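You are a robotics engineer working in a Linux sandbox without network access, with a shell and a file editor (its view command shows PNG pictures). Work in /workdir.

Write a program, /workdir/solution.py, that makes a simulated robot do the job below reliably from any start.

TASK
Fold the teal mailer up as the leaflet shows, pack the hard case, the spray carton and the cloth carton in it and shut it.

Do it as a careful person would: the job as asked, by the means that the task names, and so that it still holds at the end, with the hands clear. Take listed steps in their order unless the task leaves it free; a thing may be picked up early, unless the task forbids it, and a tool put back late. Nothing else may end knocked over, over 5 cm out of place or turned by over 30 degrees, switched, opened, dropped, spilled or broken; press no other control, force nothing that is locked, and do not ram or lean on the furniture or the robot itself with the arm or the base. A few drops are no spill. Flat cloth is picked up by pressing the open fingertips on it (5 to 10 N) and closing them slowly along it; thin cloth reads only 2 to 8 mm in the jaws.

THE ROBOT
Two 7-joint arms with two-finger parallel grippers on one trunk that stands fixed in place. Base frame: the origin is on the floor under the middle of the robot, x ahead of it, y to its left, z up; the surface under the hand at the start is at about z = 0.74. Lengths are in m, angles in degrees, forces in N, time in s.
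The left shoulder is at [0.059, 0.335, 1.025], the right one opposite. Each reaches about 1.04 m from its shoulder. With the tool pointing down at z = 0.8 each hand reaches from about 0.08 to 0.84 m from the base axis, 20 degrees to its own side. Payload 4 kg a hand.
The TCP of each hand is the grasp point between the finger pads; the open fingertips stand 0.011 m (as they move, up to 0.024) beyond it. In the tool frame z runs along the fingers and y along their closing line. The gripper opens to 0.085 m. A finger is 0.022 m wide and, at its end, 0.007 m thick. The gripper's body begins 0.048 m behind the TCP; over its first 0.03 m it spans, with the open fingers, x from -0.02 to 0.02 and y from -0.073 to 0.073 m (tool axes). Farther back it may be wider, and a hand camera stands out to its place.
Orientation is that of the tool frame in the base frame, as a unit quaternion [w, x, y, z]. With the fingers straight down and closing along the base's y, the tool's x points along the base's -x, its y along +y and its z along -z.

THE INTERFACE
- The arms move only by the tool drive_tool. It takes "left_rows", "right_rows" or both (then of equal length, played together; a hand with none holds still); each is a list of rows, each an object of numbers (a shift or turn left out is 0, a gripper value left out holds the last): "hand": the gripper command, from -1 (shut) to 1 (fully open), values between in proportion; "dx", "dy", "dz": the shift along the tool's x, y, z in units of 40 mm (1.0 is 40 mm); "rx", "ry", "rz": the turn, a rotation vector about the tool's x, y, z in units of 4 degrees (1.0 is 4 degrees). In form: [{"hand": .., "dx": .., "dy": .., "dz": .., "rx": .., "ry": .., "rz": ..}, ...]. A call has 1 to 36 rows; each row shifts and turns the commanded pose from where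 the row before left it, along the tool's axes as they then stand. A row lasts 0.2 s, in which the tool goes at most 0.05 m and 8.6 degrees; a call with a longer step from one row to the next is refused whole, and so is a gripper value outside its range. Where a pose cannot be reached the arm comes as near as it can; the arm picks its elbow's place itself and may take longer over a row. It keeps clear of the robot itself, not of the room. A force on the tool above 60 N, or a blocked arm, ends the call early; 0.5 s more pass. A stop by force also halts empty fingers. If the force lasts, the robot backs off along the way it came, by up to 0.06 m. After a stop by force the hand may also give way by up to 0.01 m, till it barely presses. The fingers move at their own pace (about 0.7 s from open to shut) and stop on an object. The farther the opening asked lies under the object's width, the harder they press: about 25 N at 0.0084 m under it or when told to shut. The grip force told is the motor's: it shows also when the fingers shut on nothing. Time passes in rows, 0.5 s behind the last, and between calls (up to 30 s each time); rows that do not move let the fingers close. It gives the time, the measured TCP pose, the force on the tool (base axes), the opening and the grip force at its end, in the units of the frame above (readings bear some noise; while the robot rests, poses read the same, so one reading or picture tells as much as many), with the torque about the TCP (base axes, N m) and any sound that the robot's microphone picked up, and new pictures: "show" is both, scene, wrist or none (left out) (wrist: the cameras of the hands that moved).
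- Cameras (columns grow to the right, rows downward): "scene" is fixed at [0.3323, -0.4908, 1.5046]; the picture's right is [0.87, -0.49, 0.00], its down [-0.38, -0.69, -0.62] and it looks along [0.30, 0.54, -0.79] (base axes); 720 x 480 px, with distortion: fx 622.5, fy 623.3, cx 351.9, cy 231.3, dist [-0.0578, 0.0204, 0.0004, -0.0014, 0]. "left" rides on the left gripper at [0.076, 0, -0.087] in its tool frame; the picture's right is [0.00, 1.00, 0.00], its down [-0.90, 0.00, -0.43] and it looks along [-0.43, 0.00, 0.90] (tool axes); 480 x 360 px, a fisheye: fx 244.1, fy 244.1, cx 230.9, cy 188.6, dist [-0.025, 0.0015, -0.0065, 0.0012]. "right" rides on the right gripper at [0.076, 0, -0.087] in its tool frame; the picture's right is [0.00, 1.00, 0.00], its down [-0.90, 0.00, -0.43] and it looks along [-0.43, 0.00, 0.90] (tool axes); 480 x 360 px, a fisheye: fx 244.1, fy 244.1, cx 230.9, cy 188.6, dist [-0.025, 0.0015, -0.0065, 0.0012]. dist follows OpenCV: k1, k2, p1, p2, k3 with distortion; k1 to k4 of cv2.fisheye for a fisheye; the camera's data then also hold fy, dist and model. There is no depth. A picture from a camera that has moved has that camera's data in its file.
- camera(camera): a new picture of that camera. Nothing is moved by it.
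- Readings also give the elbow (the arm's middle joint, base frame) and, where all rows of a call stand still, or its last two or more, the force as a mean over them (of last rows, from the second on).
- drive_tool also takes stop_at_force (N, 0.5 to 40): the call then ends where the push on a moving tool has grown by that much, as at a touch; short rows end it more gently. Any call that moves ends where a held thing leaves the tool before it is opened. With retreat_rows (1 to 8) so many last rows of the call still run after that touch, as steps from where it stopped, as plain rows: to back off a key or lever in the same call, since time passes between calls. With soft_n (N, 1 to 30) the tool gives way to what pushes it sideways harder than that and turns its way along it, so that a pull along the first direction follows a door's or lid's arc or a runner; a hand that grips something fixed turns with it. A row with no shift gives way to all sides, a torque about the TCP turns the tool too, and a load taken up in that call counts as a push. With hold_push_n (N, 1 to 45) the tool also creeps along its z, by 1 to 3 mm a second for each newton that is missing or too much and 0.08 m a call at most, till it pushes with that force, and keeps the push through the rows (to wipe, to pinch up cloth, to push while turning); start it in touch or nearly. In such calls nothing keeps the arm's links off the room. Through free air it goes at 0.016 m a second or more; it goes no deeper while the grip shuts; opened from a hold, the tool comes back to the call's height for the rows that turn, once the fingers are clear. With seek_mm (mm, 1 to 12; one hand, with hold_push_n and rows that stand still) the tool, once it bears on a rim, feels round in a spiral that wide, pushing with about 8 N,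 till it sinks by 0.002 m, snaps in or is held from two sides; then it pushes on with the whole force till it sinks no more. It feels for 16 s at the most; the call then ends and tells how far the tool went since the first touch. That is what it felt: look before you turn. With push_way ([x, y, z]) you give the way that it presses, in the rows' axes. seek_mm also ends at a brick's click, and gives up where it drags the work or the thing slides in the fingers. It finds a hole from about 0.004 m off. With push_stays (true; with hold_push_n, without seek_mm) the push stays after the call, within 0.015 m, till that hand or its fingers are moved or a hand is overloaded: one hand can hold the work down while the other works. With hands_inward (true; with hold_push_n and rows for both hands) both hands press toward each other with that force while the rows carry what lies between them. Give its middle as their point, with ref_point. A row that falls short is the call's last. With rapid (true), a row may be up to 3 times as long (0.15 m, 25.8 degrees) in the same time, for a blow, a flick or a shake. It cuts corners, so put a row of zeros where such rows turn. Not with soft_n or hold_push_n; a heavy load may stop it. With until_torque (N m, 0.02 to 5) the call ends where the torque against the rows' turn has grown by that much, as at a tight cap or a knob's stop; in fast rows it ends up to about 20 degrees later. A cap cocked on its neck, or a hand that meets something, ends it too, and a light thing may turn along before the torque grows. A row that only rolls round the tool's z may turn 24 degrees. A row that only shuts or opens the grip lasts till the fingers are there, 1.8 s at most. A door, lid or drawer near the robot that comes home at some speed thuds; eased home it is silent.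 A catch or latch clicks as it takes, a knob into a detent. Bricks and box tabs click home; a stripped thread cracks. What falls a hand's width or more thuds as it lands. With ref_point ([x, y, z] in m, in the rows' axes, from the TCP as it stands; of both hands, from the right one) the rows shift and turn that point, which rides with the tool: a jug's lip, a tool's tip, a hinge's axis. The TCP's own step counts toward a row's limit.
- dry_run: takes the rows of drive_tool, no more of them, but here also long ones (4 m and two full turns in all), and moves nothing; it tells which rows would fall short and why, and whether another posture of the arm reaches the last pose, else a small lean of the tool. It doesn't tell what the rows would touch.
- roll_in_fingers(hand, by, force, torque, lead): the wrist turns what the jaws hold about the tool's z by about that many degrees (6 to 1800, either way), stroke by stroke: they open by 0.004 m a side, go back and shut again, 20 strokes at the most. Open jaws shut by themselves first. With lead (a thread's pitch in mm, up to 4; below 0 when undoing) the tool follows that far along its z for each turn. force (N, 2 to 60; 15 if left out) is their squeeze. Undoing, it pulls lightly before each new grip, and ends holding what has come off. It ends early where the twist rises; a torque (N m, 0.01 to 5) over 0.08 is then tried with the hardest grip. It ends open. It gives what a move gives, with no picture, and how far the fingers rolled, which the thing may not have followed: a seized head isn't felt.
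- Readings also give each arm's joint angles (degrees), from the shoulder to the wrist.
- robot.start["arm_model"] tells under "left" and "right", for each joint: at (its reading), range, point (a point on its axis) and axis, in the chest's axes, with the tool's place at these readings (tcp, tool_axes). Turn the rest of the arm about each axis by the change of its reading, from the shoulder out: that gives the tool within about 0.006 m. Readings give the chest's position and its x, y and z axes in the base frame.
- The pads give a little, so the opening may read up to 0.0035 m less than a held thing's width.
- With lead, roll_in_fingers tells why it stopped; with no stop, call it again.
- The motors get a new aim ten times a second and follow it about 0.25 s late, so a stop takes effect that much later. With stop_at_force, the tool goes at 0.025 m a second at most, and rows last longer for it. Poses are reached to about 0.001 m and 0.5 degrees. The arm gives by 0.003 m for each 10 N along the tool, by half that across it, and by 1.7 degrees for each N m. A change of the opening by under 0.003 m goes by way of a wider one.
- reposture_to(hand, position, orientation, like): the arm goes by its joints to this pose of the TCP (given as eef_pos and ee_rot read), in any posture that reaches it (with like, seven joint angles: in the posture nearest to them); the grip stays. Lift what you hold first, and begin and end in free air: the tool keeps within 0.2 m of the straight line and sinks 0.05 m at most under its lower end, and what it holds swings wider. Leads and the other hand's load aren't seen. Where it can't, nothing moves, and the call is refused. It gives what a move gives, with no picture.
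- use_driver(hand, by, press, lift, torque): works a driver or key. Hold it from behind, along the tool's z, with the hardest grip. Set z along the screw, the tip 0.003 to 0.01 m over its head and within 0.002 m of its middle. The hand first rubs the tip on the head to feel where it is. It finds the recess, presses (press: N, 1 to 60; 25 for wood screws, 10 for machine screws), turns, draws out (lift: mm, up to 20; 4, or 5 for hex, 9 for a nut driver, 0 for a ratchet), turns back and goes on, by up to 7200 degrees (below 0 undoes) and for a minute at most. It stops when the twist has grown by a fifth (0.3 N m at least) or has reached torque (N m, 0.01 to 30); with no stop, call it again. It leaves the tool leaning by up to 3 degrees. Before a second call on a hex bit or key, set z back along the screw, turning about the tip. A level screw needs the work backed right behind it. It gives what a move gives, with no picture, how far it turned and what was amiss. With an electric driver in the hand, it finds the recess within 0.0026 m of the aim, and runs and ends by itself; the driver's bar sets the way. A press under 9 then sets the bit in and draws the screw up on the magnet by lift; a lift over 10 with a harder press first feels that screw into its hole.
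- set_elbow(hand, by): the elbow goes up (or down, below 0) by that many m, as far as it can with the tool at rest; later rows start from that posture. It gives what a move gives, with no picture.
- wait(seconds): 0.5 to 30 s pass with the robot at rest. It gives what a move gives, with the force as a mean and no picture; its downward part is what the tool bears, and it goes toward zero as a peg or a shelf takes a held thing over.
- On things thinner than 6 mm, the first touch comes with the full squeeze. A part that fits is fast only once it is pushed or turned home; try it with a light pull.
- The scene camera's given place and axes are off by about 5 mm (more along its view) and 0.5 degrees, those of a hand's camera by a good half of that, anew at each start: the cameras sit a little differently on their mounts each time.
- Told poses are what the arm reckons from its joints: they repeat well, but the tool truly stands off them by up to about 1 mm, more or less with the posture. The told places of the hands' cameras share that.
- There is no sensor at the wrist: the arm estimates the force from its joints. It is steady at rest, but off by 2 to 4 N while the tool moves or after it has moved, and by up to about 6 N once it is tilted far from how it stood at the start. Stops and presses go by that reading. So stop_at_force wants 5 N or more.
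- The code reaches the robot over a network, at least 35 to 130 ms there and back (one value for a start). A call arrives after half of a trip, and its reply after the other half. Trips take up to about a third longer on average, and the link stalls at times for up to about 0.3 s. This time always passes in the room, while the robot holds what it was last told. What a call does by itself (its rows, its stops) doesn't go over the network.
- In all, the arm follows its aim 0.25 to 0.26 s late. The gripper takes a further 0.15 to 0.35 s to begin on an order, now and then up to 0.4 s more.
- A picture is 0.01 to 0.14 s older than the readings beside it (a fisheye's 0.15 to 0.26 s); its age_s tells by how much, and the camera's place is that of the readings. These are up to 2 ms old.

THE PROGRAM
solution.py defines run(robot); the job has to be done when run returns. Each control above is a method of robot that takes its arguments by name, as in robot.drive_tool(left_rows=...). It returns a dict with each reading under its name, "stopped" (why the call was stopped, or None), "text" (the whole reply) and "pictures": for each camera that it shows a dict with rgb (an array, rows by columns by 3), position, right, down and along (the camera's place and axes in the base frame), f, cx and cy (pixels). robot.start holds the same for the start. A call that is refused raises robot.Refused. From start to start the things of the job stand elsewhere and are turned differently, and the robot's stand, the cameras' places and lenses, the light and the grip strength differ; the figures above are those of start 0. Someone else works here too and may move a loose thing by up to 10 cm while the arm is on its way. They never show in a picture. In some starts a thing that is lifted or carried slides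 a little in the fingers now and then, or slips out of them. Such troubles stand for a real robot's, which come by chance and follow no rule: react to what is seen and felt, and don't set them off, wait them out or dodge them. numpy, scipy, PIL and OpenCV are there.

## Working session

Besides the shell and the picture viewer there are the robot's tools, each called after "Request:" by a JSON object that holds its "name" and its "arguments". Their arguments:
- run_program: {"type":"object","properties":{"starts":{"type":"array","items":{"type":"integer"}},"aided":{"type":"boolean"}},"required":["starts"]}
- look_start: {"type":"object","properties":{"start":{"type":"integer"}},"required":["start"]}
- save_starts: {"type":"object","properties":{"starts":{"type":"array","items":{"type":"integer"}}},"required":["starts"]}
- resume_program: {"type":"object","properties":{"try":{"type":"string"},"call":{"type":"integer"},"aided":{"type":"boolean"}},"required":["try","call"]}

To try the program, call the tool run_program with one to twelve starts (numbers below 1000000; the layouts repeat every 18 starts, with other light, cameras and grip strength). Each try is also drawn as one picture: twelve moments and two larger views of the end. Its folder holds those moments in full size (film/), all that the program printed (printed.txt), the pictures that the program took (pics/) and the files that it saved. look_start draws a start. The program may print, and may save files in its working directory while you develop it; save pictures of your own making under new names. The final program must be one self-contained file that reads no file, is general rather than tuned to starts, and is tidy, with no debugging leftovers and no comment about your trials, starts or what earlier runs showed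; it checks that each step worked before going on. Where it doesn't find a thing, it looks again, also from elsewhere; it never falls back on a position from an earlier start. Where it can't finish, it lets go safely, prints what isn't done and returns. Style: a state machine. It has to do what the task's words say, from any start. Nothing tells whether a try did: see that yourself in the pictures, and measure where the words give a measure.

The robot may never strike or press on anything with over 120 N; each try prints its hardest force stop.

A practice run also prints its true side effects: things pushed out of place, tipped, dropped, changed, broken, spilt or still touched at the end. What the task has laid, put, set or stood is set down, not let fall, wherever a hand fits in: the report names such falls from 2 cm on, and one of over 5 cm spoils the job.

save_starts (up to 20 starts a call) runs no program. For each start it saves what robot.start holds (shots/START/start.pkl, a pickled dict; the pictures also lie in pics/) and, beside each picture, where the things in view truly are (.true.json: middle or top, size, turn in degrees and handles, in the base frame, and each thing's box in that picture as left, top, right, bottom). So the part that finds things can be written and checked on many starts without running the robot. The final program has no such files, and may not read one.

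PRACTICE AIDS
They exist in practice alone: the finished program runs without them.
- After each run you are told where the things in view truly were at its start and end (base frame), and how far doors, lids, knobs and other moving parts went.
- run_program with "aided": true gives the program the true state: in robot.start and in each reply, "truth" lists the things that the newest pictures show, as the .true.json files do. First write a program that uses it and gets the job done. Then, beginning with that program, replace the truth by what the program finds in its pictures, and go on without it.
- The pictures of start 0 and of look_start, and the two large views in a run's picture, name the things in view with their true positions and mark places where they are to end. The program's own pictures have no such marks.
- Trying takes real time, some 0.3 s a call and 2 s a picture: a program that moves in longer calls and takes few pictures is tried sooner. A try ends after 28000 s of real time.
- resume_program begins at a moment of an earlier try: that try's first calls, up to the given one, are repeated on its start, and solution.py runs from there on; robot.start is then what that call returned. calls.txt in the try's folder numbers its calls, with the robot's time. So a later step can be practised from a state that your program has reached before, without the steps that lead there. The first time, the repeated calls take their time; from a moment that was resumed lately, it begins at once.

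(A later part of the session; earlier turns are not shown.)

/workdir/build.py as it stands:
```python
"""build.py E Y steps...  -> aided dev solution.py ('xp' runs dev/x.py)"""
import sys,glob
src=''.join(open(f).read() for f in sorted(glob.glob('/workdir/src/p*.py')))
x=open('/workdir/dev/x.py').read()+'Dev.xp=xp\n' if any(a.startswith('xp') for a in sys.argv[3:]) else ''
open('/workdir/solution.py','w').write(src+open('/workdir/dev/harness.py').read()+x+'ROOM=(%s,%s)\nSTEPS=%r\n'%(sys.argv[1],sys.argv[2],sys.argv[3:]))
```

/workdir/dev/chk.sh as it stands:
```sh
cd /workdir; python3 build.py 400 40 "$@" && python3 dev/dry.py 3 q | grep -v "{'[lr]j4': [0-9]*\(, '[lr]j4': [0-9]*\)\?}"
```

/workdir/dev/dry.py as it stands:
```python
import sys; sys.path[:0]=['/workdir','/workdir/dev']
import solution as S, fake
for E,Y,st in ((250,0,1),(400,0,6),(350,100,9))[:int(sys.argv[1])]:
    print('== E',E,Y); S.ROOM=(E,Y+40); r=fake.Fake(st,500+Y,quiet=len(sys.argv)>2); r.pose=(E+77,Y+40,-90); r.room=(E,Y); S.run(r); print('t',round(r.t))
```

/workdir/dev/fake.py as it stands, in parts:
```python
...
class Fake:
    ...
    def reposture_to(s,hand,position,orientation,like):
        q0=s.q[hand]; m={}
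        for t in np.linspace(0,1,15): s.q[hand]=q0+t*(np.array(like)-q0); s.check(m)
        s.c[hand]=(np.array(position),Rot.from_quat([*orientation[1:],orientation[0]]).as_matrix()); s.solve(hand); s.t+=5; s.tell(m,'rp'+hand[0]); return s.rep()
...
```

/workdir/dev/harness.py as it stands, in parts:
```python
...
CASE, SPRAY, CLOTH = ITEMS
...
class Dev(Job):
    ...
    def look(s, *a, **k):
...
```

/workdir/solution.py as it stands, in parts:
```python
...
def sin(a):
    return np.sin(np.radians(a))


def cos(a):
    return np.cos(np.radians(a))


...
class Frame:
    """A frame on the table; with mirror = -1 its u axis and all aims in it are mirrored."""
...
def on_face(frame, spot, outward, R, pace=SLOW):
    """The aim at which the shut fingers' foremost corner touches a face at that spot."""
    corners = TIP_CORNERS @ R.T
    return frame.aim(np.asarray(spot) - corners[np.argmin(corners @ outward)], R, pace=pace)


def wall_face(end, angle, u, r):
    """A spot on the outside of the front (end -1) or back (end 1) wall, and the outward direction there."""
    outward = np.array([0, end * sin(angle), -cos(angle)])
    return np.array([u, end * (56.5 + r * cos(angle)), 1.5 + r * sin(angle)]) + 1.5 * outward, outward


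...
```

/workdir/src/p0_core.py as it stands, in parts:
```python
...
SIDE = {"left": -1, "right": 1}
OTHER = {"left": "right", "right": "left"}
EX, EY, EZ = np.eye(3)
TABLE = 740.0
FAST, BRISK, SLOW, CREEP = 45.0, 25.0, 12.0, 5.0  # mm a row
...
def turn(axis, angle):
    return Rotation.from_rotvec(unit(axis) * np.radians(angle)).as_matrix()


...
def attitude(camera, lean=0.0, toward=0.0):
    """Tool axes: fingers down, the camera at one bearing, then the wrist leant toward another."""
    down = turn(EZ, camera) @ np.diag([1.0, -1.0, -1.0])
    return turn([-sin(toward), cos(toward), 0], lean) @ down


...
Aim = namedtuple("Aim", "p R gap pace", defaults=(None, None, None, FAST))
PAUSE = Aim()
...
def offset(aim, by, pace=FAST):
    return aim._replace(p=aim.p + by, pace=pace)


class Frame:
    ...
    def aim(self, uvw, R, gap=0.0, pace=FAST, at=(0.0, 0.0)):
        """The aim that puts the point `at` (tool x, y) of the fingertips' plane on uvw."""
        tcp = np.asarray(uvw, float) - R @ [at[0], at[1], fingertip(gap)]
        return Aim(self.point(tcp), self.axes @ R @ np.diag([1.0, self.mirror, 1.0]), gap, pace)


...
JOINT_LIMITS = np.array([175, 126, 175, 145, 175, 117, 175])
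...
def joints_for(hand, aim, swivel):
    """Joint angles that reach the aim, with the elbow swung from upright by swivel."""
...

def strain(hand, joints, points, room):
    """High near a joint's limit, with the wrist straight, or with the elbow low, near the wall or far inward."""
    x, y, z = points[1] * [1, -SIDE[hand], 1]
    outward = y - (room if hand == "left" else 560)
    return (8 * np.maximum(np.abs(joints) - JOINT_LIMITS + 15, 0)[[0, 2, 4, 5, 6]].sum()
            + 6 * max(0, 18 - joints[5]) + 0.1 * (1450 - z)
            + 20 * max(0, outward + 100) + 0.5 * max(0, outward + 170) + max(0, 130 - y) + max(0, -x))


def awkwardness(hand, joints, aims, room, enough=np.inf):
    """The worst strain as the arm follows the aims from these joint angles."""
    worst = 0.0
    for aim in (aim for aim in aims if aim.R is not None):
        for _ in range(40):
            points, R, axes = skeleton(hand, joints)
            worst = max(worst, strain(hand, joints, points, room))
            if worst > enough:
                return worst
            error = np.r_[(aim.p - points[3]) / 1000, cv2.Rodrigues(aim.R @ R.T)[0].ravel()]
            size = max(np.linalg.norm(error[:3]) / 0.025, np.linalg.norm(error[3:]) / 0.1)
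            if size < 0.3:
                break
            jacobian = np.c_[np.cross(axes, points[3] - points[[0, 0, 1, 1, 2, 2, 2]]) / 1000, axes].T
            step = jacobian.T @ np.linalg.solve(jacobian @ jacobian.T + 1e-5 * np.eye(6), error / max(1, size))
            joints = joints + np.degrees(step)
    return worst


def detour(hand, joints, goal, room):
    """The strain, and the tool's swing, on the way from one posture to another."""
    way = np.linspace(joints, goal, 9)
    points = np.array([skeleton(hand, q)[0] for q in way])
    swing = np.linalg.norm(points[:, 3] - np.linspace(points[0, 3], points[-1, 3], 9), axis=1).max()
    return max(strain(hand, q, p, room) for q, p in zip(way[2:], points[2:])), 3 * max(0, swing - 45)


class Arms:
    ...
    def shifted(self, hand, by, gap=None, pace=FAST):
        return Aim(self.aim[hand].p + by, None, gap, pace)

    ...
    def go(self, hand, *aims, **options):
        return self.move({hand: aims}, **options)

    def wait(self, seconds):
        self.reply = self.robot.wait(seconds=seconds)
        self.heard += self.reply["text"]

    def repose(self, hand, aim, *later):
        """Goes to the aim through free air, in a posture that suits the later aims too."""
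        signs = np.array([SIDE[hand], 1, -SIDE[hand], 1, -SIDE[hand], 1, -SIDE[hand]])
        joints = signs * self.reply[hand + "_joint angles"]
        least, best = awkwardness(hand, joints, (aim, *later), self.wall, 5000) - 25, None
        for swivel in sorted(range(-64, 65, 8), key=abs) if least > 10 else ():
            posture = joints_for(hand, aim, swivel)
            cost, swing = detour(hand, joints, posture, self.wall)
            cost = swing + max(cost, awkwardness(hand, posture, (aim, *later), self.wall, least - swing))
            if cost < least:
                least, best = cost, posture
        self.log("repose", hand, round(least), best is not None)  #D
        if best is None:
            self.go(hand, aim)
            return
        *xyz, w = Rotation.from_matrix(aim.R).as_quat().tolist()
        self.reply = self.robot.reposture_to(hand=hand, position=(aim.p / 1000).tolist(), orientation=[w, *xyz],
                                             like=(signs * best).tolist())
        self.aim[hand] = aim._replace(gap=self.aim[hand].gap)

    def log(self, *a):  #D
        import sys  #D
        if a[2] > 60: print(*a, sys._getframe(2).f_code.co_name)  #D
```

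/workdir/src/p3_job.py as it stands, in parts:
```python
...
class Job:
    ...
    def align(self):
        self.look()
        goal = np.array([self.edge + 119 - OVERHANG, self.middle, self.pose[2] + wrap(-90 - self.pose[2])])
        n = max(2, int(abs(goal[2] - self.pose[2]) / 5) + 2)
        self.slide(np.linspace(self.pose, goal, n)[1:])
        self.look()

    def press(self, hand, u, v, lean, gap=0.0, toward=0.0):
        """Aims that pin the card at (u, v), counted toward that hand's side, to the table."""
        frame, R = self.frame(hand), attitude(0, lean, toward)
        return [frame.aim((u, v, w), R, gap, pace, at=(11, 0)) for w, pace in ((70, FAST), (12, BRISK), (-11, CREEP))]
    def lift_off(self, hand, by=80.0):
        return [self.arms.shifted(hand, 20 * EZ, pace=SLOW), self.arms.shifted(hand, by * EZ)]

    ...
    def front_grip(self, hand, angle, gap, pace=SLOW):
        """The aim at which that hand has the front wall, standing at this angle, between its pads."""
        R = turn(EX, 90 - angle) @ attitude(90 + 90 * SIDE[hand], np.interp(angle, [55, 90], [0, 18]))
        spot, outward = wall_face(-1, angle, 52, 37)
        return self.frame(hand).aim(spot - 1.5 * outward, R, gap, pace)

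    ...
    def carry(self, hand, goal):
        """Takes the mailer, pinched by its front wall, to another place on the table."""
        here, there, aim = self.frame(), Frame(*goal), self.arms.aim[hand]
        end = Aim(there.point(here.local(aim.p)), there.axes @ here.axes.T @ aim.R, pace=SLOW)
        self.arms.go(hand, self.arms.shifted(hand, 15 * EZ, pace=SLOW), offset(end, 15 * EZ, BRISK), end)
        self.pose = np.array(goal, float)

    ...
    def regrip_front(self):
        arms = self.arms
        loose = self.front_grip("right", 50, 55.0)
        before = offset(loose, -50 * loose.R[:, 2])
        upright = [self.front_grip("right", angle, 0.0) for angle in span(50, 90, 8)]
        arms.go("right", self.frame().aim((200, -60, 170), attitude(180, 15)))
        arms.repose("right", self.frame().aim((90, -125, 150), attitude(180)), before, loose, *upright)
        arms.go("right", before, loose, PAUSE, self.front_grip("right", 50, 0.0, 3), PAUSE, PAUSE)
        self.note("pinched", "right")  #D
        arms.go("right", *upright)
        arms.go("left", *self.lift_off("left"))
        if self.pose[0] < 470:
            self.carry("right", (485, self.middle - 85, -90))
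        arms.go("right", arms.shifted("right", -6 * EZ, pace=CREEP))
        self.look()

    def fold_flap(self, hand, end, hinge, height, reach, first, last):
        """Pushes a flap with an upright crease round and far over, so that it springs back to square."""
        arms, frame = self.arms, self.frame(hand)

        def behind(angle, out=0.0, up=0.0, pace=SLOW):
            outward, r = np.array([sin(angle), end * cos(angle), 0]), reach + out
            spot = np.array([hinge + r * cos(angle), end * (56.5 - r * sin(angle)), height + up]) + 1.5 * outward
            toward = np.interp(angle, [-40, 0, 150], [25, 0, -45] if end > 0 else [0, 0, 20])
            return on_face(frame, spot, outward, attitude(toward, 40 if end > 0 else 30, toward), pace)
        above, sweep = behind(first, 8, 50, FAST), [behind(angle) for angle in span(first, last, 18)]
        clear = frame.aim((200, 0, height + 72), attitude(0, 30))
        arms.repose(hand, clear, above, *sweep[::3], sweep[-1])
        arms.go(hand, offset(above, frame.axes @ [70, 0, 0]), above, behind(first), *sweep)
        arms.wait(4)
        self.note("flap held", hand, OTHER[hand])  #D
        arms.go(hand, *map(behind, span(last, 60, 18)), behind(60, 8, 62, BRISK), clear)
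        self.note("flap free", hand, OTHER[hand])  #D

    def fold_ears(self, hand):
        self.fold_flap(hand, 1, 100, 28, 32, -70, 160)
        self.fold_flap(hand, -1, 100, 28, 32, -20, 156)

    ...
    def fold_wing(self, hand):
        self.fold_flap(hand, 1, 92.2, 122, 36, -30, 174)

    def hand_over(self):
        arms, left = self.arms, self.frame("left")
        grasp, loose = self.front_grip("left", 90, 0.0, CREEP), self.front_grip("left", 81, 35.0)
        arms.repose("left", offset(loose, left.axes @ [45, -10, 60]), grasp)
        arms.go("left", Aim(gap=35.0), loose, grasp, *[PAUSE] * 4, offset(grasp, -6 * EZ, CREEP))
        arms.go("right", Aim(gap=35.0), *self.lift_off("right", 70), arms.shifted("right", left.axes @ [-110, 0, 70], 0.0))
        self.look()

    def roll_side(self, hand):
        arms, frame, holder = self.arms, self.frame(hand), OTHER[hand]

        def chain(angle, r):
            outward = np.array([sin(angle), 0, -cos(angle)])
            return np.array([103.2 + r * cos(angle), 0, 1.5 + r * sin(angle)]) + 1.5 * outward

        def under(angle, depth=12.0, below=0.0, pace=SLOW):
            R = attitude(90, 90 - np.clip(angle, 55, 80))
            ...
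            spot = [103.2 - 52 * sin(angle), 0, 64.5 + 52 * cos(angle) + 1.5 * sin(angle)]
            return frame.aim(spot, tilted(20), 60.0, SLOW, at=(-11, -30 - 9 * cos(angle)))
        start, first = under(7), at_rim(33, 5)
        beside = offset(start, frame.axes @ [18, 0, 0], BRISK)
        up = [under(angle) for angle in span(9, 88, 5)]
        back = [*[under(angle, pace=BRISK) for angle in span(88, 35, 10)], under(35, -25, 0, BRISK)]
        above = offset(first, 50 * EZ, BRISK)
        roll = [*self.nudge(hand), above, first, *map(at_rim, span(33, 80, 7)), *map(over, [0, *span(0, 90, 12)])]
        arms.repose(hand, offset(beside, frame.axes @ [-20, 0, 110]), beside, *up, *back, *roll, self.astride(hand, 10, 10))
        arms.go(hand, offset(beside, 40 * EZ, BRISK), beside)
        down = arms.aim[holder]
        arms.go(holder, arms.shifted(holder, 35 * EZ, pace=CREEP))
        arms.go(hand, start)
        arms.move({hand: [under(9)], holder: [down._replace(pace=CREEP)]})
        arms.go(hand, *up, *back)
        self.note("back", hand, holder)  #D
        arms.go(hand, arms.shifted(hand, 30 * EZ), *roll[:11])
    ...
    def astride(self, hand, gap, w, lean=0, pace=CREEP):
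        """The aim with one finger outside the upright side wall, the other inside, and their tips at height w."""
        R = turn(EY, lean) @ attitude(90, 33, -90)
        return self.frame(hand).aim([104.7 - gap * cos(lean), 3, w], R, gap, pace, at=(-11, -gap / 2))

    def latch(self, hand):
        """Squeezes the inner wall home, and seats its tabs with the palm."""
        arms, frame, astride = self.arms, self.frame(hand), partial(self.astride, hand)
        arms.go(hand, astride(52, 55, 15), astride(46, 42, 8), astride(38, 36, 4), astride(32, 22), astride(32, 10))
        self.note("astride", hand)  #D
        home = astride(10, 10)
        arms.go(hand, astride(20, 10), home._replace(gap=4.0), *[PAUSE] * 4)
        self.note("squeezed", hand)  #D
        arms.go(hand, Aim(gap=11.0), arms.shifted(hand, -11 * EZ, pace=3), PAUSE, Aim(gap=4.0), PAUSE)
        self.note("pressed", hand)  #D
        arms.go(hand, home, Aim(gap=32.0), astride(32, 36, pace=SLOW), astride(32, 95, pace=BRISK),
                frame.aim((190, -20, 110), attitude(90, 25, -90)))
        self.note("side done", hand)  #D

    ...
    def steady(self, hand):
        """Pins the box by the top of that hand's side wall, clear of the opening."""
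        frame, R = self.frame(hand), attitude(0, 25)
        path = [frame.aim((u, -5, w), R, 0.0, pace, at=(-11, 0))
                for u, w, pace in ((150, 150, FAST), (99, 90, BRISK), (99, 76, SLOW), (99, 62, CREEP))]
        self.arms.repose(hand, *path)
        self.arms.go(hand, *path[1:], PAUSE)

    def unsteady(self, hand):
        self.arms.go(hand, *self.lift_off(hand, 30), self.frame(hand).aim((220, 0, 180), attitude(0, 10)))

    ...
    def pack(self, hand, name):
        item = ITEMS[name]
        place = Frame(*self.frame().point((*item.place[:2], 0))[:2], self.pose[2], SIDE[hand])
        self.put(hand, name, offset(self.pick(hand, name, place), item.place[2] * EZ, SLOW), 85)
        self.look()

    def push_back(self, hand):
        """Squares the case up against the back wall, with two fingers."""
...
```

```bash
cd /workdir && python3 - <<'EOF'
import re
p='src/p0_core.py'; s=open(p).read()
a=s.index('def strain('); b=s.index('def awkwardness(')
s=s[:a]+'''def strain(hand, joints, points, room):
    """High near a joint's limit, with the wrist straight, or with the elbow low, near the wall or the trunk."""
    x, y, z = points[1] * [1, -SIDE[hand], 1]
    outward = y - (room if hand == "left" else 560)
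    return (8 * np.maximum(np.abs(joints) - JOINT_LIMITS + 15, 0)[[0, 2, 4, 5, 6]].sum()
            + 6 * max(0, 18 - joints[5]) + 0.1 * (1450 - z) + 20 * max(0, outward + 100) + 0.5 * max(0, outward + 170)
            + 2 * max(0, 130 - y) + 4 * max(0, 180 - np.hypot(x + 80, y)))


'''+s[b:]
s=s.replace("points[2:])), 3 * max(0, swing - 45)","points[2:])), 0.3 * max(0, swing - 100)")
a=s.index('    def repose('); b=s.index('    def log(')
s=s[:a]+'''    def repose(self, hand, aim, *later):
        """Goes to the aim through free air. If the later aims want another posture, it changes to it high up."""
        def high(pose):
            return pose._replace(p=np.maximum(pose.p, [-np.inf, -np.inf, TABLE + 270]), pace=FAST)
        signs = np.array([SIDE[hand], 1, -SIDE[hand], 1, -SIDE[hand], 1, -SIDE[hand]])
        joints = signs * self.reply[hand + "_joint angles"]
        least, best = awkwardness(hand, joints, (aim, *later), self.wall, 5000) - 25, None
        for swivel in sorted(range(-64, 65, 8), key=abs) if least > 10 else ():
            posture = joints_for(hand, high(aim), swivel)
            cost, swing = detour(hand, joints, posture, self.wall)
            cost = swing + max(cost, awkwardness(hand, posture, (aim, *later), self.wall, least - swing))
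            if cost < least:
                least, best = cost, posture
        self.log("repose", hand, round(least), best is not None)  #D
        if best is not None:
            self.go(hand, high(self.aim[hand]))
            *xyz, w = Rotation.from_matrix(aim.R).as_quat().tolist()
            self.reply = self.robot.reposture_to(hand=hand, position=(high(aim).p / 1000).tolist(),
                                                 orientation=[w, *xyz], like=(signs * best).tolist())
            self.aim[hand] = high(aim)._replace(gap=self.aim[hand].gap)
        self.go(hand, aim)

'''+s[b:]
open(p,'w').write(s)

p='src/p3_job.py'; s=open(p).read()
s=s.replace('''        if self.pose[0] < 470:
            self.carry("right", (485, self.middle - 85, -90))
        arms.go("right", arms.shifted("right", -6 * EZ, pace=CREEP))
        self.look()
''','''        self.look()
        self.present("right")

    def present(self, holder, x=520.0):
        """Sets the held mailer where the other hand has room to work on its side, and pins it to the table."""
        self.carry(holder, (x, self.middle - 55 - 30 * SIDE[holder], -90))
        self.arms.go(holder, self.arms.shifted(holder, -6 * EZ, pace=CREEP))
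        self.look()
''')
a=s.index('    def hand_over('); b=s.index('    def roll_side(')
s=s[:a]+'''    def hand_over(self, hand, x=520.0):
        arms, frame, other = self.arms, self.frame(hand), OTHER[hand]
        grasp, loose = self.front_grip(hand, 90, 0.0, CREEP), self.front_grip(hand, 81, 35.0)
        arms.repose(hand, offset(loose, frame.axes @ [45, -10, 60]), grasp)
        arms.go(hand, loose, grasp, *[PAUSE] * 4)
        arms.go(other, arms.shifted(other, 6 * EZ), Aim(gap=35.0), *self.lift_off(other, 70),
                arms.shifted(other, frame.axes @ [-110, 0, 70], 0.0))
        self.present(hand, x)

'''+s[b:]
s=s.replace('''        arms.go(hand, home, Aim(gap=32.0), astride(32, 36, pace=SLOW), astride(32, 95, pace=BRISK),
                frame.aim((190, -20, 110), attitude(90, 25, -90)))''','''        arms.go(hand, home, Aim(gap=32.0), astride(32, 36, pace=SLOW), astride(32, 80, 8, BRISK),
                frame.aim((180, -45, 140), attitude(90, 10, -90)))''')
s=s.replace("self.fold_flap(hand, 1, 100, 28, 32, -70, 160)","self.fold_flap(hand, 1, 100, 28, 32, -70, 163)").replace("self.fold_flap(hand, -1, 100, 28, 32, -20, 156)","self.fold_flap(hand, -1, 100, 28, 32, -20, 159)").replace("arms.wait(4)","arms.wait(8)")
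open(p,'w').write(s)
EOF
cat > dev/steps.sh <<'EOF'
S1='unfurl raise_back raise_front to_work set_back regrip_front'
S2='fold_ears("left") hand_over("left") fold_ears("right") roll_side("right") hand_over("right") roll_side("left") fold_wing("left") hand_over("left",475) fold_wing("right") crease_lid'
S3='pack("left",CASE) steady("right") push_back("left") unsteady("left") unsteady("right") pack("right",SPRAY) pack("right",CLOTH) unsteady("right") steady("left") shut unsteady("left")'
EOF
. dev/steps.sh; sh dev/chk.sh $S1 $S2 $S3
```

```text
== E 250 0
repose right 245 True raise_front
 21 t 58.2 raise_front      L478  r    l sw-16 w -60  48  -55 r sw 16 w  81  53  -77 {'rmast': 12}
repose right 163 True set_back
 31 t 81.2 set_back         L446  lr   l sw-15 w -56  31  -55 r sw-29 w -77  83  127 {'leaf': 18}
 47 t141.6 fold_flap        L531  l    l sw -8 w-138  32  -26 r sw 51 w  56  41   20 {'leaf': 16}
 53 t175.0 hand_over        L555  l    l sw-12 w -49  39  -77 r sw 51 w  56  41   20 {'hh': 15}
repose right 70 True fold_flap
 60 t194.6 fold_flap        L531  r    l sw-11 w -51  38  -67 r sw-17 w-130  41  -34 {'leaf': 16}
repose right 246 True roll_side
repose right 233 True hand_over
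 86 t271.0 hand_over        L554  r    l sw-11 w -51  38  -67 r sw  8 w-167 -59  145 {'rj5': 8}
 87 t276.0 hand_over        L554  rpr  l sw-11 w -51  38  -67 r sw-38 w -45  69  104 {'rj5': 8}
 89 t280.6 hand_over        L555  r    l sw-11 w -51  38  -67 r sw-40 w -72  61  122 {'hh': 15}
 90 t283.0 hand_over        L556  l    l sw-12 w -41  49  -62 r sw-40 w -72  61  122 {'hh': 22}
repose left 288 True roll_side
113 t332.2 latch            L614  l    l sw  8 w-161 -42  135 r sw-39 w -72  62  132 {'hh': 23}
repose left 218 True fold_flap
114 t333.4 fold_flap        L530  l    l sw  7 w-166 -60  142 r sw-39 w -72  62  132 {'lj5': 8}
115 t338.4 fold_flap        L530  rpl  l sw-38 w -59  91  -56 r sw-39 w -72  62  132 {'lj5': 8, 'leaf': 6}
122 t368.2 hand_over        L555  l    l sw -4 w -38  34  -86 r sw-39 w -72  62  132 {'hh': 15}
135 t413.6 crease_lid       L630  r    l sw  0 w -43  27  -75 r sw 26 w 138  54  -61 {'hh': 17}
136 t416.6 crease_lid       L633  r    l sw  0 w -43  27  -75 r sw 24 w  58  33   11 {'hh': 21}
t 535
== E 400 0
repose right 1855 True set_back
 25 t 71.0 set_back         L445  rpr  l sw -1 w -15  47  -95 r sw-62 w-103 115  104 {'rj6': 2}
 26 t 72.2 set_back         L445  r    l sw -1 w -15  47  -95 r sw-64 w-103 111  117 {'rj6': 3}
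 27 t 75.2 set_back         L446  lr   l sw  1 w -20  26  -88 r sw-64 w-106 102  117 {'rj6': 7}
 28 t 78.8 set_back         L447  r    l sw  1 w -20  26  -88 r sw-62 w -82 112  151 {'rj6': 3}
 29 t 83.2 set_back         L448  r    l sw  1 w -20  26  -88 r sw-76 w -94  92  121 {'rj6': 7}
 31 t107.4 set_back         L453  r    l sw  1 w -20  26  -88 r sw-64 w -96 112  128 {'rj6': 3}
 32 t108.6 set_back         L454  r    l sw  1 w -20  26  -88 r sw-65 w -92 119  137 {'rj6': -2}
 33 t110.2 regrip_front     L504  r    l sw  1 w -20  26  -88 r sw-80 w -63 107  156 {'rj6': -1}
repose right 65 True regrip_front
 34 t111.2 regrip_front     L505  r    l sw  1 w -20  26  -88 r sw-79 w -57 113  150 {'rj6': 4}
 35 t116.2 regrip_front     L505  rpr  l sw  1 w -20  26  -88 r sw 41 w  32  77   21 {'rj6': 4}
 51 t175.4 hand_over        L555  l    l sw -4 w -39  34  -85 r sw 47 w  52  38   23 {'hh': 15}
repose right 63 True fold_flap
repose right 246 True roll_side
repose right 233 True hand_over
 84 t271.4 hand_over        L554  r    l sw -3 w -40  32  -76 r sw  8 w-167 -59  145 {'rj5': 8}
 85 t276.4 hand_over        L554  rpr  l sw -3 w -40  32  -76 r sw-38 w -45  69  104 {'rj5': 8}
 87 t281.0 hand_over        L555  r    l sw -3 w -40  32  -76 r sw-40 w -72  61  122 {'hh': 15}
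 88 t283.4 hand_over        L556  l    l sw -5 w -34  45  -69 r sw-40 w -72  61  122 {'hh': 22}
repose left 288 True roll_side
111 t332.6 latch            L614  l    l sw  8 w-161 -42  135 r sw-39 w -72  62  132 {'hh': 23}
repose left 218 True fold_flap
112 t333.8 fold_flap        L530  l    l sw  7 w-166 -60  142 r sw-39 w -72  62  132 {'lj5': 8}
113 t338.8 fold_flap        L530  rpl  l sw-38 w -59  91  -56 r sw-39 w -72  62  132 {'lj5': 8}
120 t368.6 hand_over        L555  l    l sw -4 w -38  34  -86 r sw-39 w -72  62  132 {'hh': 15}
133 t414.0 crease_lid       L630  r    l sw  0 w -43  27  -75 r sw 26 w 138  54  -61 {'hh': 17}
134 t417.0 crease_lid       L633  r    l sw  0 w -43  27  -75 r sw 24 w  58  33   11 {'hh': 21}
t 536
== E 350 100
repose right 196 True raise_front
repose right 281 True set_back
 51 t173.8 hand_over        L555  l    l sw -3 w -40  33  -71 r sw 60 w  65  49    7 {'hh': 15}
repose right 308 False roll_side
repose right 283 True hand_over
 85 t274.6 hand_over        L555  r    l sw -2 w -40  34  -63 r sw-37 w -69  58  105 {'hh': 15}
 86 t277.0 hand_over        L556  l    l sw -5 w -32  49  -57 r sw-37 w -69  58  105 {'hh': 22}
repose left 127 True roll_side
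108 t323.2 latch            L612  l    l sw-25 w-157  19  119 r sw-36 w -70  57  115 {'aa': 22}
109 t326.2 latch            L614  l    l sw 12 w-157 -40  144 r sw-36 w -70  57  115 {'hh': 23}
repose left 197 True fold_flap
110 t327.4 fold_flap        L530  l    l sw 10 w-166 -58  153 r sw-36 w -70  57  115 {'lj5': 9}
111 t332.4 fold_flap        L530  rpl  l sw-46 w -60 102  -42 r sw-36 w -70  57  115 {'lj5': 9}
113 t339.8 fold_flap        L531  l    l sw-44 w-105  64  -61 r sw-36 w -70  57  115 {'lj6': 4, 'aa': 25}
118 t362.2 hand_over        L555  l    l sw  6 w -23  29  -86 r sw-36 w -70  57  115 {'hh': 15}
131 t407.6 crease_lid       L630  r    l sw  8 w -26  23  -76 r sw 20 w 125  49  -57 {'hh': 17}
132 t410.6 crease_lid       L633  r    l sw  8 w -26  23  -76 r sw 26 w  60  42    5 {'hh': 21}
repose right 87 True pick
repose right 443 True shut
171 t504.6 shut             L715  rpr  l sw 18 w -13  33  -76 r sw -9 w -27  90 -113 {'rj6': 3}
172 t505.4 shut             L715  r    l sw 18 w -13  33  -76 r sw169 w -40 138 -148 {'rj4': -50}
173 t510.6 shut             L716  r    l sw 18 w -13  33  -76 r sw165 w -54 136 -166 {'rj4': -63, 'rj6': 7}
174 t512.0 shut             L718  r    l sw 18 w -13  33  -76 r sw166 w -54 136 -168 {'rj4': -68}
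175 t515.0 shut             L720  r    l sw 18 w -13  33  -76 r sw155 w -45 134 -168 {'rj4': -88}
176 t517.4 shut             L722  r    l sw 18 w -13  33  -76 r sw146 w -35 134 -171 {'rj4': -105}
177 t521.2 shut             L724  r    l sw 18 w -13  33  -76 r sw165 w -53 136 -173 {'rj4': -99}
178 t532.6 shut             L727  r    l sw 18 w -13  33  -76 r sw167 w -56 142 -177 {'rj4': -82}
179 t534.6 unsteady         L648  l    l sw  9 w  -2  58  -83 r sw167 w -56 142 -177 {'rj4': -77}
t 535
```

```bash
cd /workdir && python3 - <<'EOF'
import sys; sys.path[:0]=['/workdir','/workdir/dev']
import solution as S, numpy as np
from solution import *
right=Frame(485,-45,-90)
lift, push = attitude(180, 45), attitude(180, 20)
def under(angle, u=67.0):
    spot = wall_face(1, angle, u, 203)[0] + [0, 13 * sin(angle), -18 - 15 * cos(angle)]
    return right.aim(spot, lift, pace=BRISK)
def over(angle, pace=SLOW): return on_face(right, *wall_face(1, angle, -40, 56), push, pace)
for a in (offset(under(30,170),150*EZ),under(30,115),under(84),over(130),over(160)):
    print([joints_for('right',a,sw).round().astype(int).tolist() for sw in (-30,0,30)])
EOF
python3 dev/dry.py 2 | sed -n '/== E 400/,$p' | sed -n 15,30p
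```

```text
[[-1, 62, -33, 38, 71, 101, -108], [-10, 60, 0, 38, 44, 92, -102], [-19, 62, 33, 38, 16, 87, -93]]
[[5, 70, -32, 50, 74, 88, -120], [-6, 67, 0, 50, 47, 75, -113], [-17, 70, 32, 50, 16, 68, -100]]
[[22, 46, -42, 88, 72, 87, -131], [-2, 39, 0, 88, 51, 66, -119], [-26, 46, 42, 88, 20, 52, -97]]
[[49, 51, -40, 92, 63, 56, -110], [26, 45, 0, 92, 30, 38, -87], [3, 51, 40, 92, -21, 36, -46]]
[[51, 51, -40, 97, 67, 53, -114], [27, 44, 0, 97, 33, 34, -90], [3, 51, 40, 97, -24, 31, -42]]
 14 t 41.6 raise_front      L477  r    l sw  3 w -25  51  -86 r sw -4 w -20  67   89 
 15 t 46.6 raise_front      L477  rpr  l sw  3 w -25  51  -86 r sw 64 w  48  91   -2 
 16 t 47.8 raise_front      L477  r    l sw  3 w -25  51  -86 r sw 64 w  56  80   -8 
 17 t 52.6 raise_front      L478  r    l sw  3 w -25  51  -86 r sw 44 w 100  75  -58 
 18 t 54.6 raise_front      L479  r    l sw  3 w -25  51  -86 r sw 45 w 101  76  -61 
 19 t 56.8 raise_front      L481  l    l sw -4 w  -5  66 -101 r sw 45 w 101  76  -61 
 20 t 58.4 raise_front      L482  r    l sw -4 w  -5  66 -101 r sw 63 w  71  50   -2 
 21 t 60.6 carry            L489  r    l sw -4 w  -5  66 -101 r sw 65 w  70  51    5 
 22 t 63.8 to_work          L495  r    l sw -4 w  -5  66 -101 r sw 69 w  49  70   31 {'rj4': 5}
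 23 t 65.0 set_back         L444  l    l sw -1 w -15  47  -95 r sw 69 w  49  70   31 
repose right 1855 True set_back
 24 t 66.0 set_back         L445  r    l sw -1 w -15  47  -95 r sw 70 w  41  80   34 
 25 t 71.0 set_back         L445  rpr  l sw -1 w -15  47  -95 r sw-62 w-103 115  104 {'rj6': 2}
 26 t 72.2 set_back         L445  r    l sw -1 w -15  47  -95 r sw-64 w-103 111  117 {'rj6': 3}
 27 t 75.2 set_back         L446  lr   l sw  1 w -20  26  -88 r sw-64 w-106 102  117 {'rj6': 7}
 28 t 78.8 set_back         L447  r    l sw  1 w -20  26  -88 r sw-62 w -82 112  151 {'rj6': 3}
```

```bash
cd /workdir && python3 - <<'EOF'
p='src/p0_core.py'; s=open(p).read()
a=s.index('    outward = y - (room'); b=s.index('def awkwardness(')
s=s[:a]+'''    return (8 * np.maximum(np.abs(joints) - JOINT_LIMITS + 15, 0)[[0, 2, 4, 5, 6]].sum()
            + 6 * max(0, 18 - joints[5]) + 0.1 * (1450 - z) + 0.4 * max(0, y - 350) + 2 * max(0, 130 - y)
            + 4 * max(0, 180 - np.hypot(x + 80, y)) + 20 * max(0, points[1, 1] + 100 - room))


'''+s[b:]
open(p,'w').write(s)
p='src/p3_job.py'; s=open(p).read()
s=s.replace('''    def present(self, holder, x=520.0):''','''    def present(self, holder, x=500.0, aside=30.0):''')
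s=s.replace('''(x, self.middle - 55 - 30 * SIDE[holder], -90))''','''(x, self.middle - 55 - aside * SIDE[holder], -90 + aside * SIDE[holder] / 2))''')
s=s.replace("def hand_over(self, hand, x=520.0):","def hand_over(self, hand, *place):").replace("self.present(hand, x)","self.present(hand, *place)")
s=s.replace('''astride(32, 80, 8, BRISK),
                frame.aim((180, -45, 140), attitude(90, 10, -90)))''','''astride(32, 72, pace=BRISK),
                *[frame.aim((u, -50, w), attitude(90, 8, -90), 32.0) for u, w in ((100, 95), (200, 140))])''')
open(p,'w').write(s)
EOF
sed -i 's/hand_over("left",475)/hand_over("left",475,0)/' dev/steps.sh
. dev/steps.sh; sh dev/chk.sh $S1 $S2 | grep -v "'hh': \(1[5-9]\|2.\)}"
```

```text
== E 250 0
repose right 245 True raise_front
 21 t 58.2 raise_front      L477  r    l sw-16 w -60  48  -55 r sw 16 w  81  53  -77 {'rmast': 12}
 31 t 81.2 set_back         L445  lr   l sw-15 w -56  31  -55 r sw-13 w -63  73  124 {'leaf': 18}
repose left 92 False fold_flap
 47 t141.6 fold_flap        L530  l    l sw-11 w-168  33  -22 r sw 58 w  55  50   39 {'lj5': 7}
 48 t153.0 fold_flap        L533  l    l sw -6 w -63  40  -52 r sw 58 w  55  50   39 {'lj5': 8}
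repose right 80 True fold_flap
 60 t194.8 fold_flap        L530  r    l sw -5 w -38  40  -62 r sw-10 w-166  36  -19 {'rj4': 9, 'rj5': 9}
 61 t206.2 fold_flap        L533  r    l sw -5 w -38  40  -62 r sw -6 w -62  42  -49 {'rj5': 10, 'rj4': 9}
repose right 351 True roll_side
 73 t251.8 roll_side        L593  r    l sw -5 w -38  40  -62 r sw-48 w-126  62   86 {'rj4': -9}
 74 t252.8 roll_side        L595  r    l sw -5 w -38  40  -62 r sw-45 w-123  52   79 {'rj4': -6}
 75 t253.8 roll_side        L595  r    l sw -5 w -38  40  -62 r sw-42 w-121  43   72 {'rj4': -2}
repose right 241 True hand_over
 86 t271.8 hand_over        L553  r    l sw -5 w -38  40  -62 r sw  4 w-169 -61  126 {'rj5': 6}
 87 t276.8 hand_over        L553  rpr  l sw -5 w -38  40  -62 r sw-38 w -40  62   80 {'rj5': 6}
repose left 364 True roll_side
101 t315.0 roll_side        L593  l    l sw-49 w-127  57   78 r sw-35 w -64  62  142 {'lj4': -7}
102 t316.0 roll_side        L595  l    l sw-46 w-124  48   72 r sw-35 w -64  62  142 {'lj4': -4}
repose left 233 True fold_flap
114 t335.0 fold_flap        L529  l    l sw  6 w-167 -62  120 r sw-35 w -64  62  142 {'lj5': 8}
115 t340.0 fold_flap        L529  rpl  l sw-30 w -55  75  -66 r sw-35 w -64  62  142 {'lj5': 8}
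t 421
== E 400 0
repose right 102 True set_back
repose left 117 True fold_flap
 45 t142.0 fold_flap        L530  l    l sw-11 w-168  33  -21 r sw 52 w  49  46   43 {'lj5': 6}
 46 t153.4 fold_flap        L533  l    l sw -6 w -63  39  -52 r sw 52 w  49  46   43 {'lj5': 7}
repose right 75 True fold_flap
 58 t195.2 fold_flap        L530  r    l sw -4 w -38  40  -63 r sw-10 w-166  36  -19 {'rj4': 9, 'rj5': 9}
 59 t206.6 fold_flap        L533  r    l sw -4 w -38  40  -63 r sw -6 w -62  42  -49 {'rj5': 10, 'rj4': 9}
repose right 351 True roll_side
 71 t252.2 roll_side        L593  r    l sw -4 w -38  40  -63 r sw-48 w-126  62   86 {'rj4': -9}
 72 t253.2 roll_side        L595  r    l sw -4 w -38  40  -63 r sw-45 w-123  52   79 {'rj4': -6}
 73 t254.2 roll_side        L595  r    l sw -4 w -38  40  -63 r sw-42 w-121  43   72 {'rj4': -2}
repose right 241 True hand_over
 84 t272.2 hand_over        L553  r    l sw -4 w -38  40  -63 r sw  4 w-169 -61  126 {'rj5': 6}
 85 t277.2 hand_over        L553  rpr  l sw -4 w -38  40  -63 r sw-38 w -40  62   80 {'rj5': 6}
repose left 364 True roll_side
 99 t315.4 roll_side        L593  l    l sw-49 w-127  57   78 r sw-35 w -64  62  142 {'lj4': -7}
100 t316.4 roll_side        L595  l    l sw-46 w-124  48   72 r sw-35 w -64  62  142 {'lj4': -4}
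repose left 233 True fold_flap
112 t335.4 fold_flap        L529  l    l sw  6 w-167 -62  120 r sw-35 w -64  62  142 {'lj5': 8}
113 t340.4 fold_flap        L529  rpl  l sw-30 w -55  75  -66 r sw-35 w -64  62  142 {'lj5': 8}
t 421
== E 350 100
repose right 196 True raise_front
repose right 75 True set_back
repose right 222 True fold_flap
repose right 359 True roll_side
repose left 294 True roll_side
 97 t309.0 roll_side        L593  l    l sw-36 w-126  62  108 r sw 22 w   7  34   69 {'lj4': -9}
 98 t310.0 roll_side        L595  l    l sw-32 w-125  52  101 r sw 22 w   7  34   69 {'lj4': -8}
 99 t311.0 roll_side        L595  l    l sw-29 w-126  43   95 r sw 22 w   7  34   69 {'lj4': -5}
100 t312.0 roll_side        L595  l    l sw-27 w-127  35   90 r sw 22 w   7  34   69 {'lj4': -2}
109 t327.8 latch            L613  l    l sw  3 w-168 -38  135 r sw 22 w   7  34   69 {'hh': 16, 'lj5': 6}
repose left 202 True fold_flap
110 t329.0 fold_flap        L529  l    l sw  1 w-173 -59  141 r sw 22 w   7  34   69 {'lj5': 1}
111 t334.0 fold_flap        L529  rpl  l sw-30 w -51  82  -53 r sw 22 w   7  34   69 {'lj5': 1}
t 415
```

```bash
cd /workdir && python3 - <<'EOF'
p='src/p0_core.py'; s=open(p).read()
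s=s.replace('''            + 6 * max(0, 18 - joints[5]) + 0.1 * (1450 - z) + 0.4 * max(0, y - 350) + 2 * max(0, 130 - y)
''','''            + 6 * max(0, 20 - np.hypot(joints[5], (abs(joints[4]) - 90) / 2))
            + 0.1 * (1450 - z) + 0.4 * max(0, y - 350) + 2 * max(0, 130 - y)
''')
open(p,'w').write(s)
p='src/p3_job.py'; s=open(p).read()
s=s.replace("x=500.0, aside=30.0","x=505.0, aside=30.0").replace("-90 + aside * SIDE[holder] / 2))","-90))")
s=s.replace("*roll, self.astride(hand, 10, 10))","*roll, self.astride(hand, 10, 10),\n                    self.astride(hand, 32, 72), frame.aim((200, -50, 140), attitude(90, 8, -90)))")
open(p,'w').write(s)
EOF
. dev/steps.sh; sh dev/chk.sh $S1 $S2 | grep -v "'hh': \(1[5-9]\|2.\)}"; python3 dev/dry.py 2 | sed -n '/== E 400/,$p' | grep "roll_side\|latch"
```

```text
== E 250 0
repose right 245 True raise_front
 19 t 55.2 raise_front      L478  r    l sw 14 w -22  27  -91 r sw 16 w  81  53  -77 {'rmast': 12}
 29 t 78.2 set_back         L446  lr   l sw  7 w  -7  18 -101 r sw-13 w -63  73  124 {'leaf': 18}
repose right 73 True fold_flap
repose right 73 True roll_side
repose right 116 True hand_over
repose left 208 True roll_side
repose left 69 True fold_flap
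114 t338.2 fold_flap        L530  l    l sw  3 w-173 -61  148 r sw 29 w  26  26   45 {'lj5': 2}
115 t343.2 fold_flap        L530  rpl  l sw-22 w -49  80  -62 r sw 29 w  26  26   45 {'lj5': 2}
t 424
== E 400 0
repose right 102 True set_back
repose right 61 True fold_flap
repose right 73 True roll_side
repose right 116 True hand_over
repose left 208 True roll_side
repose left 69 True fold_flap
112 t334.8 fold_flap        L530  l    l sw  3 w-173 -61  148 r sw 29 w  26  26   45 {'lj5': 2}
113 t339.8 fold_flap        L530  rpl  l sw-22 w -49  80  -62 r sw 29 w  26  26   45 {'lj5': 2}
t 421
== E 350 100
repose right 196 True raise_front
repose right 75 True set_back
repose right 100 True hand_over
repose left 146 True roll_side
109 t327.2 latch            L615  l    l sw  4 w-171 -39  160 r sw 33 w  35  30   27 {'hh': 16, 'lj5': 4}
repose left 73 True fold_flap
110 t328.4 fold_flap        L530  l    l sw  2 w-175 -59  164 r sw 33 w  35  30   27 {'lj5': 0}
111 t333.4 fold_flap        L530  rpl  l sw-15 w -41  81  -56 r sw 33 w  35  30   27 {'lj5': 0}
t 408
repose right 73 True roll_side
 63 t225.2 roll_side        L586  r    l sw -2 w -41  31  -75 r sw -4 w -36  71  -70 
 64 t230.2 roll_side        L586  rpr  l sw -2 w -41  31  -75 r sw 16 w -22  64    9 
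 65 t231.4 roll_side        L586  r    l sw -2 w -41  31  -75 r sw 20 w -22  46   18 
 66 t233.0 roll_side        L588  r    l sw -2 w -41  31  -75 r sw 24 w -20  34   26 
 67 t235.0 roll_side        L590  l    l sw -4 w -38  36  -80 r sw 24 w -20  34   26 
 68 t236.0 roll_side        L591  r    l sw -4 w -38  36  -80 r sw 24 w -21  32   25 
 69 t238.0 roll_side        L592  lr   l sw -2 w -41  31  -75 r sw 24 w -21  32   25 
 70 t244.6 roll_side        L593  r    l sw -2 w -41  31  -75 r sw 20 w -22  43   20 
 71 t251.8 roll_side        L595  r    l sw -2 w -41  31  -75 r sw 28 w -21 -23   20 {'rj4': 10}
 72 t252.8 roll_side        L597  r    l sw -2 w -41  31  -75 r sw 25 w -26 -20   19 
 73 t253.8 roll_side        L597  r    l sw -2 w -41  31  -75 r sw 23 w -31 -18   18 
 74 t254.8 roll_side        L597  r    l sw -2 w -41  31  -75 r sw 20 w -37 -17   18 
 75 t256.0 roll_side        L597  r    l sw -2 w -41  31  -75 r sw 17 w -43 -16   19 
 76 t257.0 roll_side        L597  r    l sw -2 w -41  31  -75 r sw 18 w -45 -18   19 
 77 t258.0 roll_side        L597  r    l sw -2 w -41  31  -75 r sw 19 w -45 -21   18 
 78 t259.0 roll_side        L597  r    l sw -2 w -41  31  -75 r sw 21 w -44 -25   16 
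 79 t259.8 roll_side        L597  r    l sw -2 w -41  31  -75 r sw 22 w -43 -27   15 
 80 t262.6 latch            L608  r    l sw -2 w -41  31  -75 r sw 13 w -73 -34   38 
 81 t264.8 latch            L611  r    l sw -2 w -41  31  -75 r sw 13 w -70 -34   36 
 82 t267.0 latch            L613  r    l sw -2 w -41  31  -75 r sw 13 w -68 -35   34 
 83 t270.6 latch            L615  r    l sw -2 w -41  31  -75 r sw 22 w-146 -47  126 
repose left 208 True roll_side
 91 t288.2 roll_side        L586  l    l sw -4 w -24  66  -84 r sw 29 w  26  26   45 
 92 t293.2 roll_side        L586  rpl  l sw-15 w -49  78   29 r sw 29 w  26  26   45 
 93 t294.4 roll_side        L586  l    l sw-16 w -58  66   46 r sw 29 w  26  26   45 
 94 t296.0 roll_side        L588  l    l sw-17 w -68  59   62 r sw 29 w  26  26   45 
 95 t298.0 roll_side        L590  r    l sw-17 w -68  59   62 r sw 30 w  23  31   46 
 96 t299.0 roll_side        L591  l    l sw-17 w -69  58   60 r sw 30 w  23  31   46 
 97 t301.0 roll_side        L592  lr   l sw-17 w -69  58   60 r sw 29 w  26  26   45 
 98 t307.6 roll_side        L593  l    l sw-16 w -60  64   48 r sw 29 w  26  26   45 
 99 t314.8 roll_side        L595  l    l sw-15 w-129  37  111 r sw 29 w  26  26   45 {'lj4': 8}
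100 t315.8 roll_side        L597  l    l sw-13 w-128  31  106 r sw 29 w  26  26   45 {'lj4': 9}
101 t316.8 roll_side        L597  l    l sw-11 w-128  25  102 r sw 29 w  26  26   45 
102 t317.8 roll_side        L597  l    l sw-10 w-130  20   99 r sw 29 w  26  26   45 
103 t319.0 roll_side        L597  l    l sw -9 w-132  15   97 r sw 29 w  26  26   45 
104 t320.0 roll_side        L597  l    l sw-10 w-135  15   97 r sw 29 w  26  26   45 
105 t321.0 roll_side        L597  l    l sw-12 w-138  16   97 r sw 29 w  26  26   45 
106 t322.0 roll_side        L597  l    l sw-14 w-141  19   98 r sw 29 w  26  26   45 
107 t322.8 roll_side        L597  l    l sw-15 w-143  20   98 r sw 29 w  26  26   45 
108 t325.6 latch            L608  l    l sw-25 w-151   2  100 r sw 29 w  26  26   45 
109 t327.8 latch            L611  l    l sw-25 w-150   4  101 r sw 29 w  26  26   45 
110 t330.0 latch            L613  l    l sw-26 w-151   5  100 r sw 29 w  26  26   45 
111 t333.6 latch            L615  l    l sw  3 w-169 -42  145 r sw 29 w  26  26   45 {'lj5': 5, 'hh': 16}
```

```bash
cd /workdir && python3 - <<'EOF'
p='src/p3_job.py'; s=open(p).read()
s=s.replace('''astride(32, 72, pace=BRISK),
                *[frame.aim((u, -50, w), attitude(90, 8, -90), 32.0) for u, w in ((100, 95), (200, 140))])''','''astride(32, 78, 12, BRISK),
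                frame.aim((190, -30, 120), turn(EY, 20) @ attitude(90, 12, -90), 32.0))''')
s=s.replace(",\n                    self.astride(hand, 32, 72), frame.aim((200, -50, 140), attitude(90, 8, -90)))",")")
open(p,'w').write(s)
EOF
sed -i 's/hand_over("right")/hand_over("right",505,75)/' dev/steps.sh
. dev/steps.sh; sh dev/chk.sh $S1 $S2 | grep -v "'hh': \(1[5-9]\|2.\)}"; python3 dev/dry.py 2 | sed -n '/== E 400/,$p' | grep "roll_side\|latch" | sed -n '20,100p' | awk 'NR%3==1'
```

```text
== E 250 0
repose right 245 True raise_front
 19 t 55.2 raise_front      L478  r    l sw 14 w -22  27  -91 r sw 16 w  81  53  -77 {'rmast': 12}
 29 t 78.2 set_back         L446  lr   l sw  7 w  -7  18 -101 r sw-13 w -63  73  124 {'leaf': 18}
repose right 73 True fold_flap
repose right 73 True roll_side
repose left 212 True roll_side
111 t331.6 latch            L614  l    l sw 31 w-138 -26  117 r sw  3 w -32  28  106 {'wall': 15}
repose left 70 True fold_flap
112 t332.8 fold_flap        L530  l    l sw 35 w-152 -47  128 r sw  3 w -32  28  106 {'wall': -13}
113 t337.8 fold_flap        L530  rpl  l sw-22 w -51  78  -67 r sw  3 w -32  28  106 {'wall': -13}
t 419
== E 400 0
repose right 102 True set_back
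repose right 61 True fold_flap
repose right 73 True roll_side
repose left 212 True roll_side
109 t328.2 latch            L614  l    l sw 31 w-138 -26  117 r sw  3 w -32  28  106 {'wall': 15}
repose left 70 True fold_flap
110 t329.4 fold_flap        L530  l    l sw 35 w-152 -47  128 r sw  3 w -32  28  106 {'wall': -13}
111 t334.4 fold_flap        L530  rpl  l sw-22 w -51  78  -67 r sw  3 w -32  28  106 {'wall': -13}
t 416
== E 350 100
repose right 196 True raise_front
repose right 75 True set_back
repose right 120 True hand_over
repose left 175 True roll_side
109 t326.4 latch            L614  l    l sw 42 w-132 -32  124 r sw -9 w -49  35  107 {'wall': 7}
repose left 125 True fold_flap
110 t327.6 fold_flap        L530  l    l sw 48 w-147 -53  133 r sw -9 w -49  35  107 {'wall': -3}
111 t332.6 fold_flap        L530  rpl  l sw-30 w -52  88  -52 r sw -9 w -49  35  107 {'wall': -2}
t 414
 81 t264.8 latch            L610  r    l sw -2 w -41  31  -75 r sw 13 w -70 -34   36 
repose left 212 True roll_side
 91 t289.6 roll_side        L586  l    l sw-25 w -66  70   46 r sw  3 w -32  28  106 
 94 t294.2 roll_side        L590  l    l sw-26 w -77  65   60 r sw  1 w -30  34  102 
 97 t310.0 roll_side        L594  l    l sw-26 w-126  42   96 r sw  3 w -32  28  106 {'lj4': 9}
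100 t313.0 roll_side        L596  l    l sw-19 w-120  23   81 r sw  3 w -32  28  106 
103 t316.2 roll_side        L596  l    l sw-19 w-123  17   74 r sw  3 w -32  28  106 
106 t320.8 latch            L607  l    l sw-19 w-127  -6   75 r sw  3 w -32  28  106 
109 t328.2 latch            L614  l    l sw 31 w-138 -26  117 r sw  3 w -32  28  106 {'wall': 15}
```

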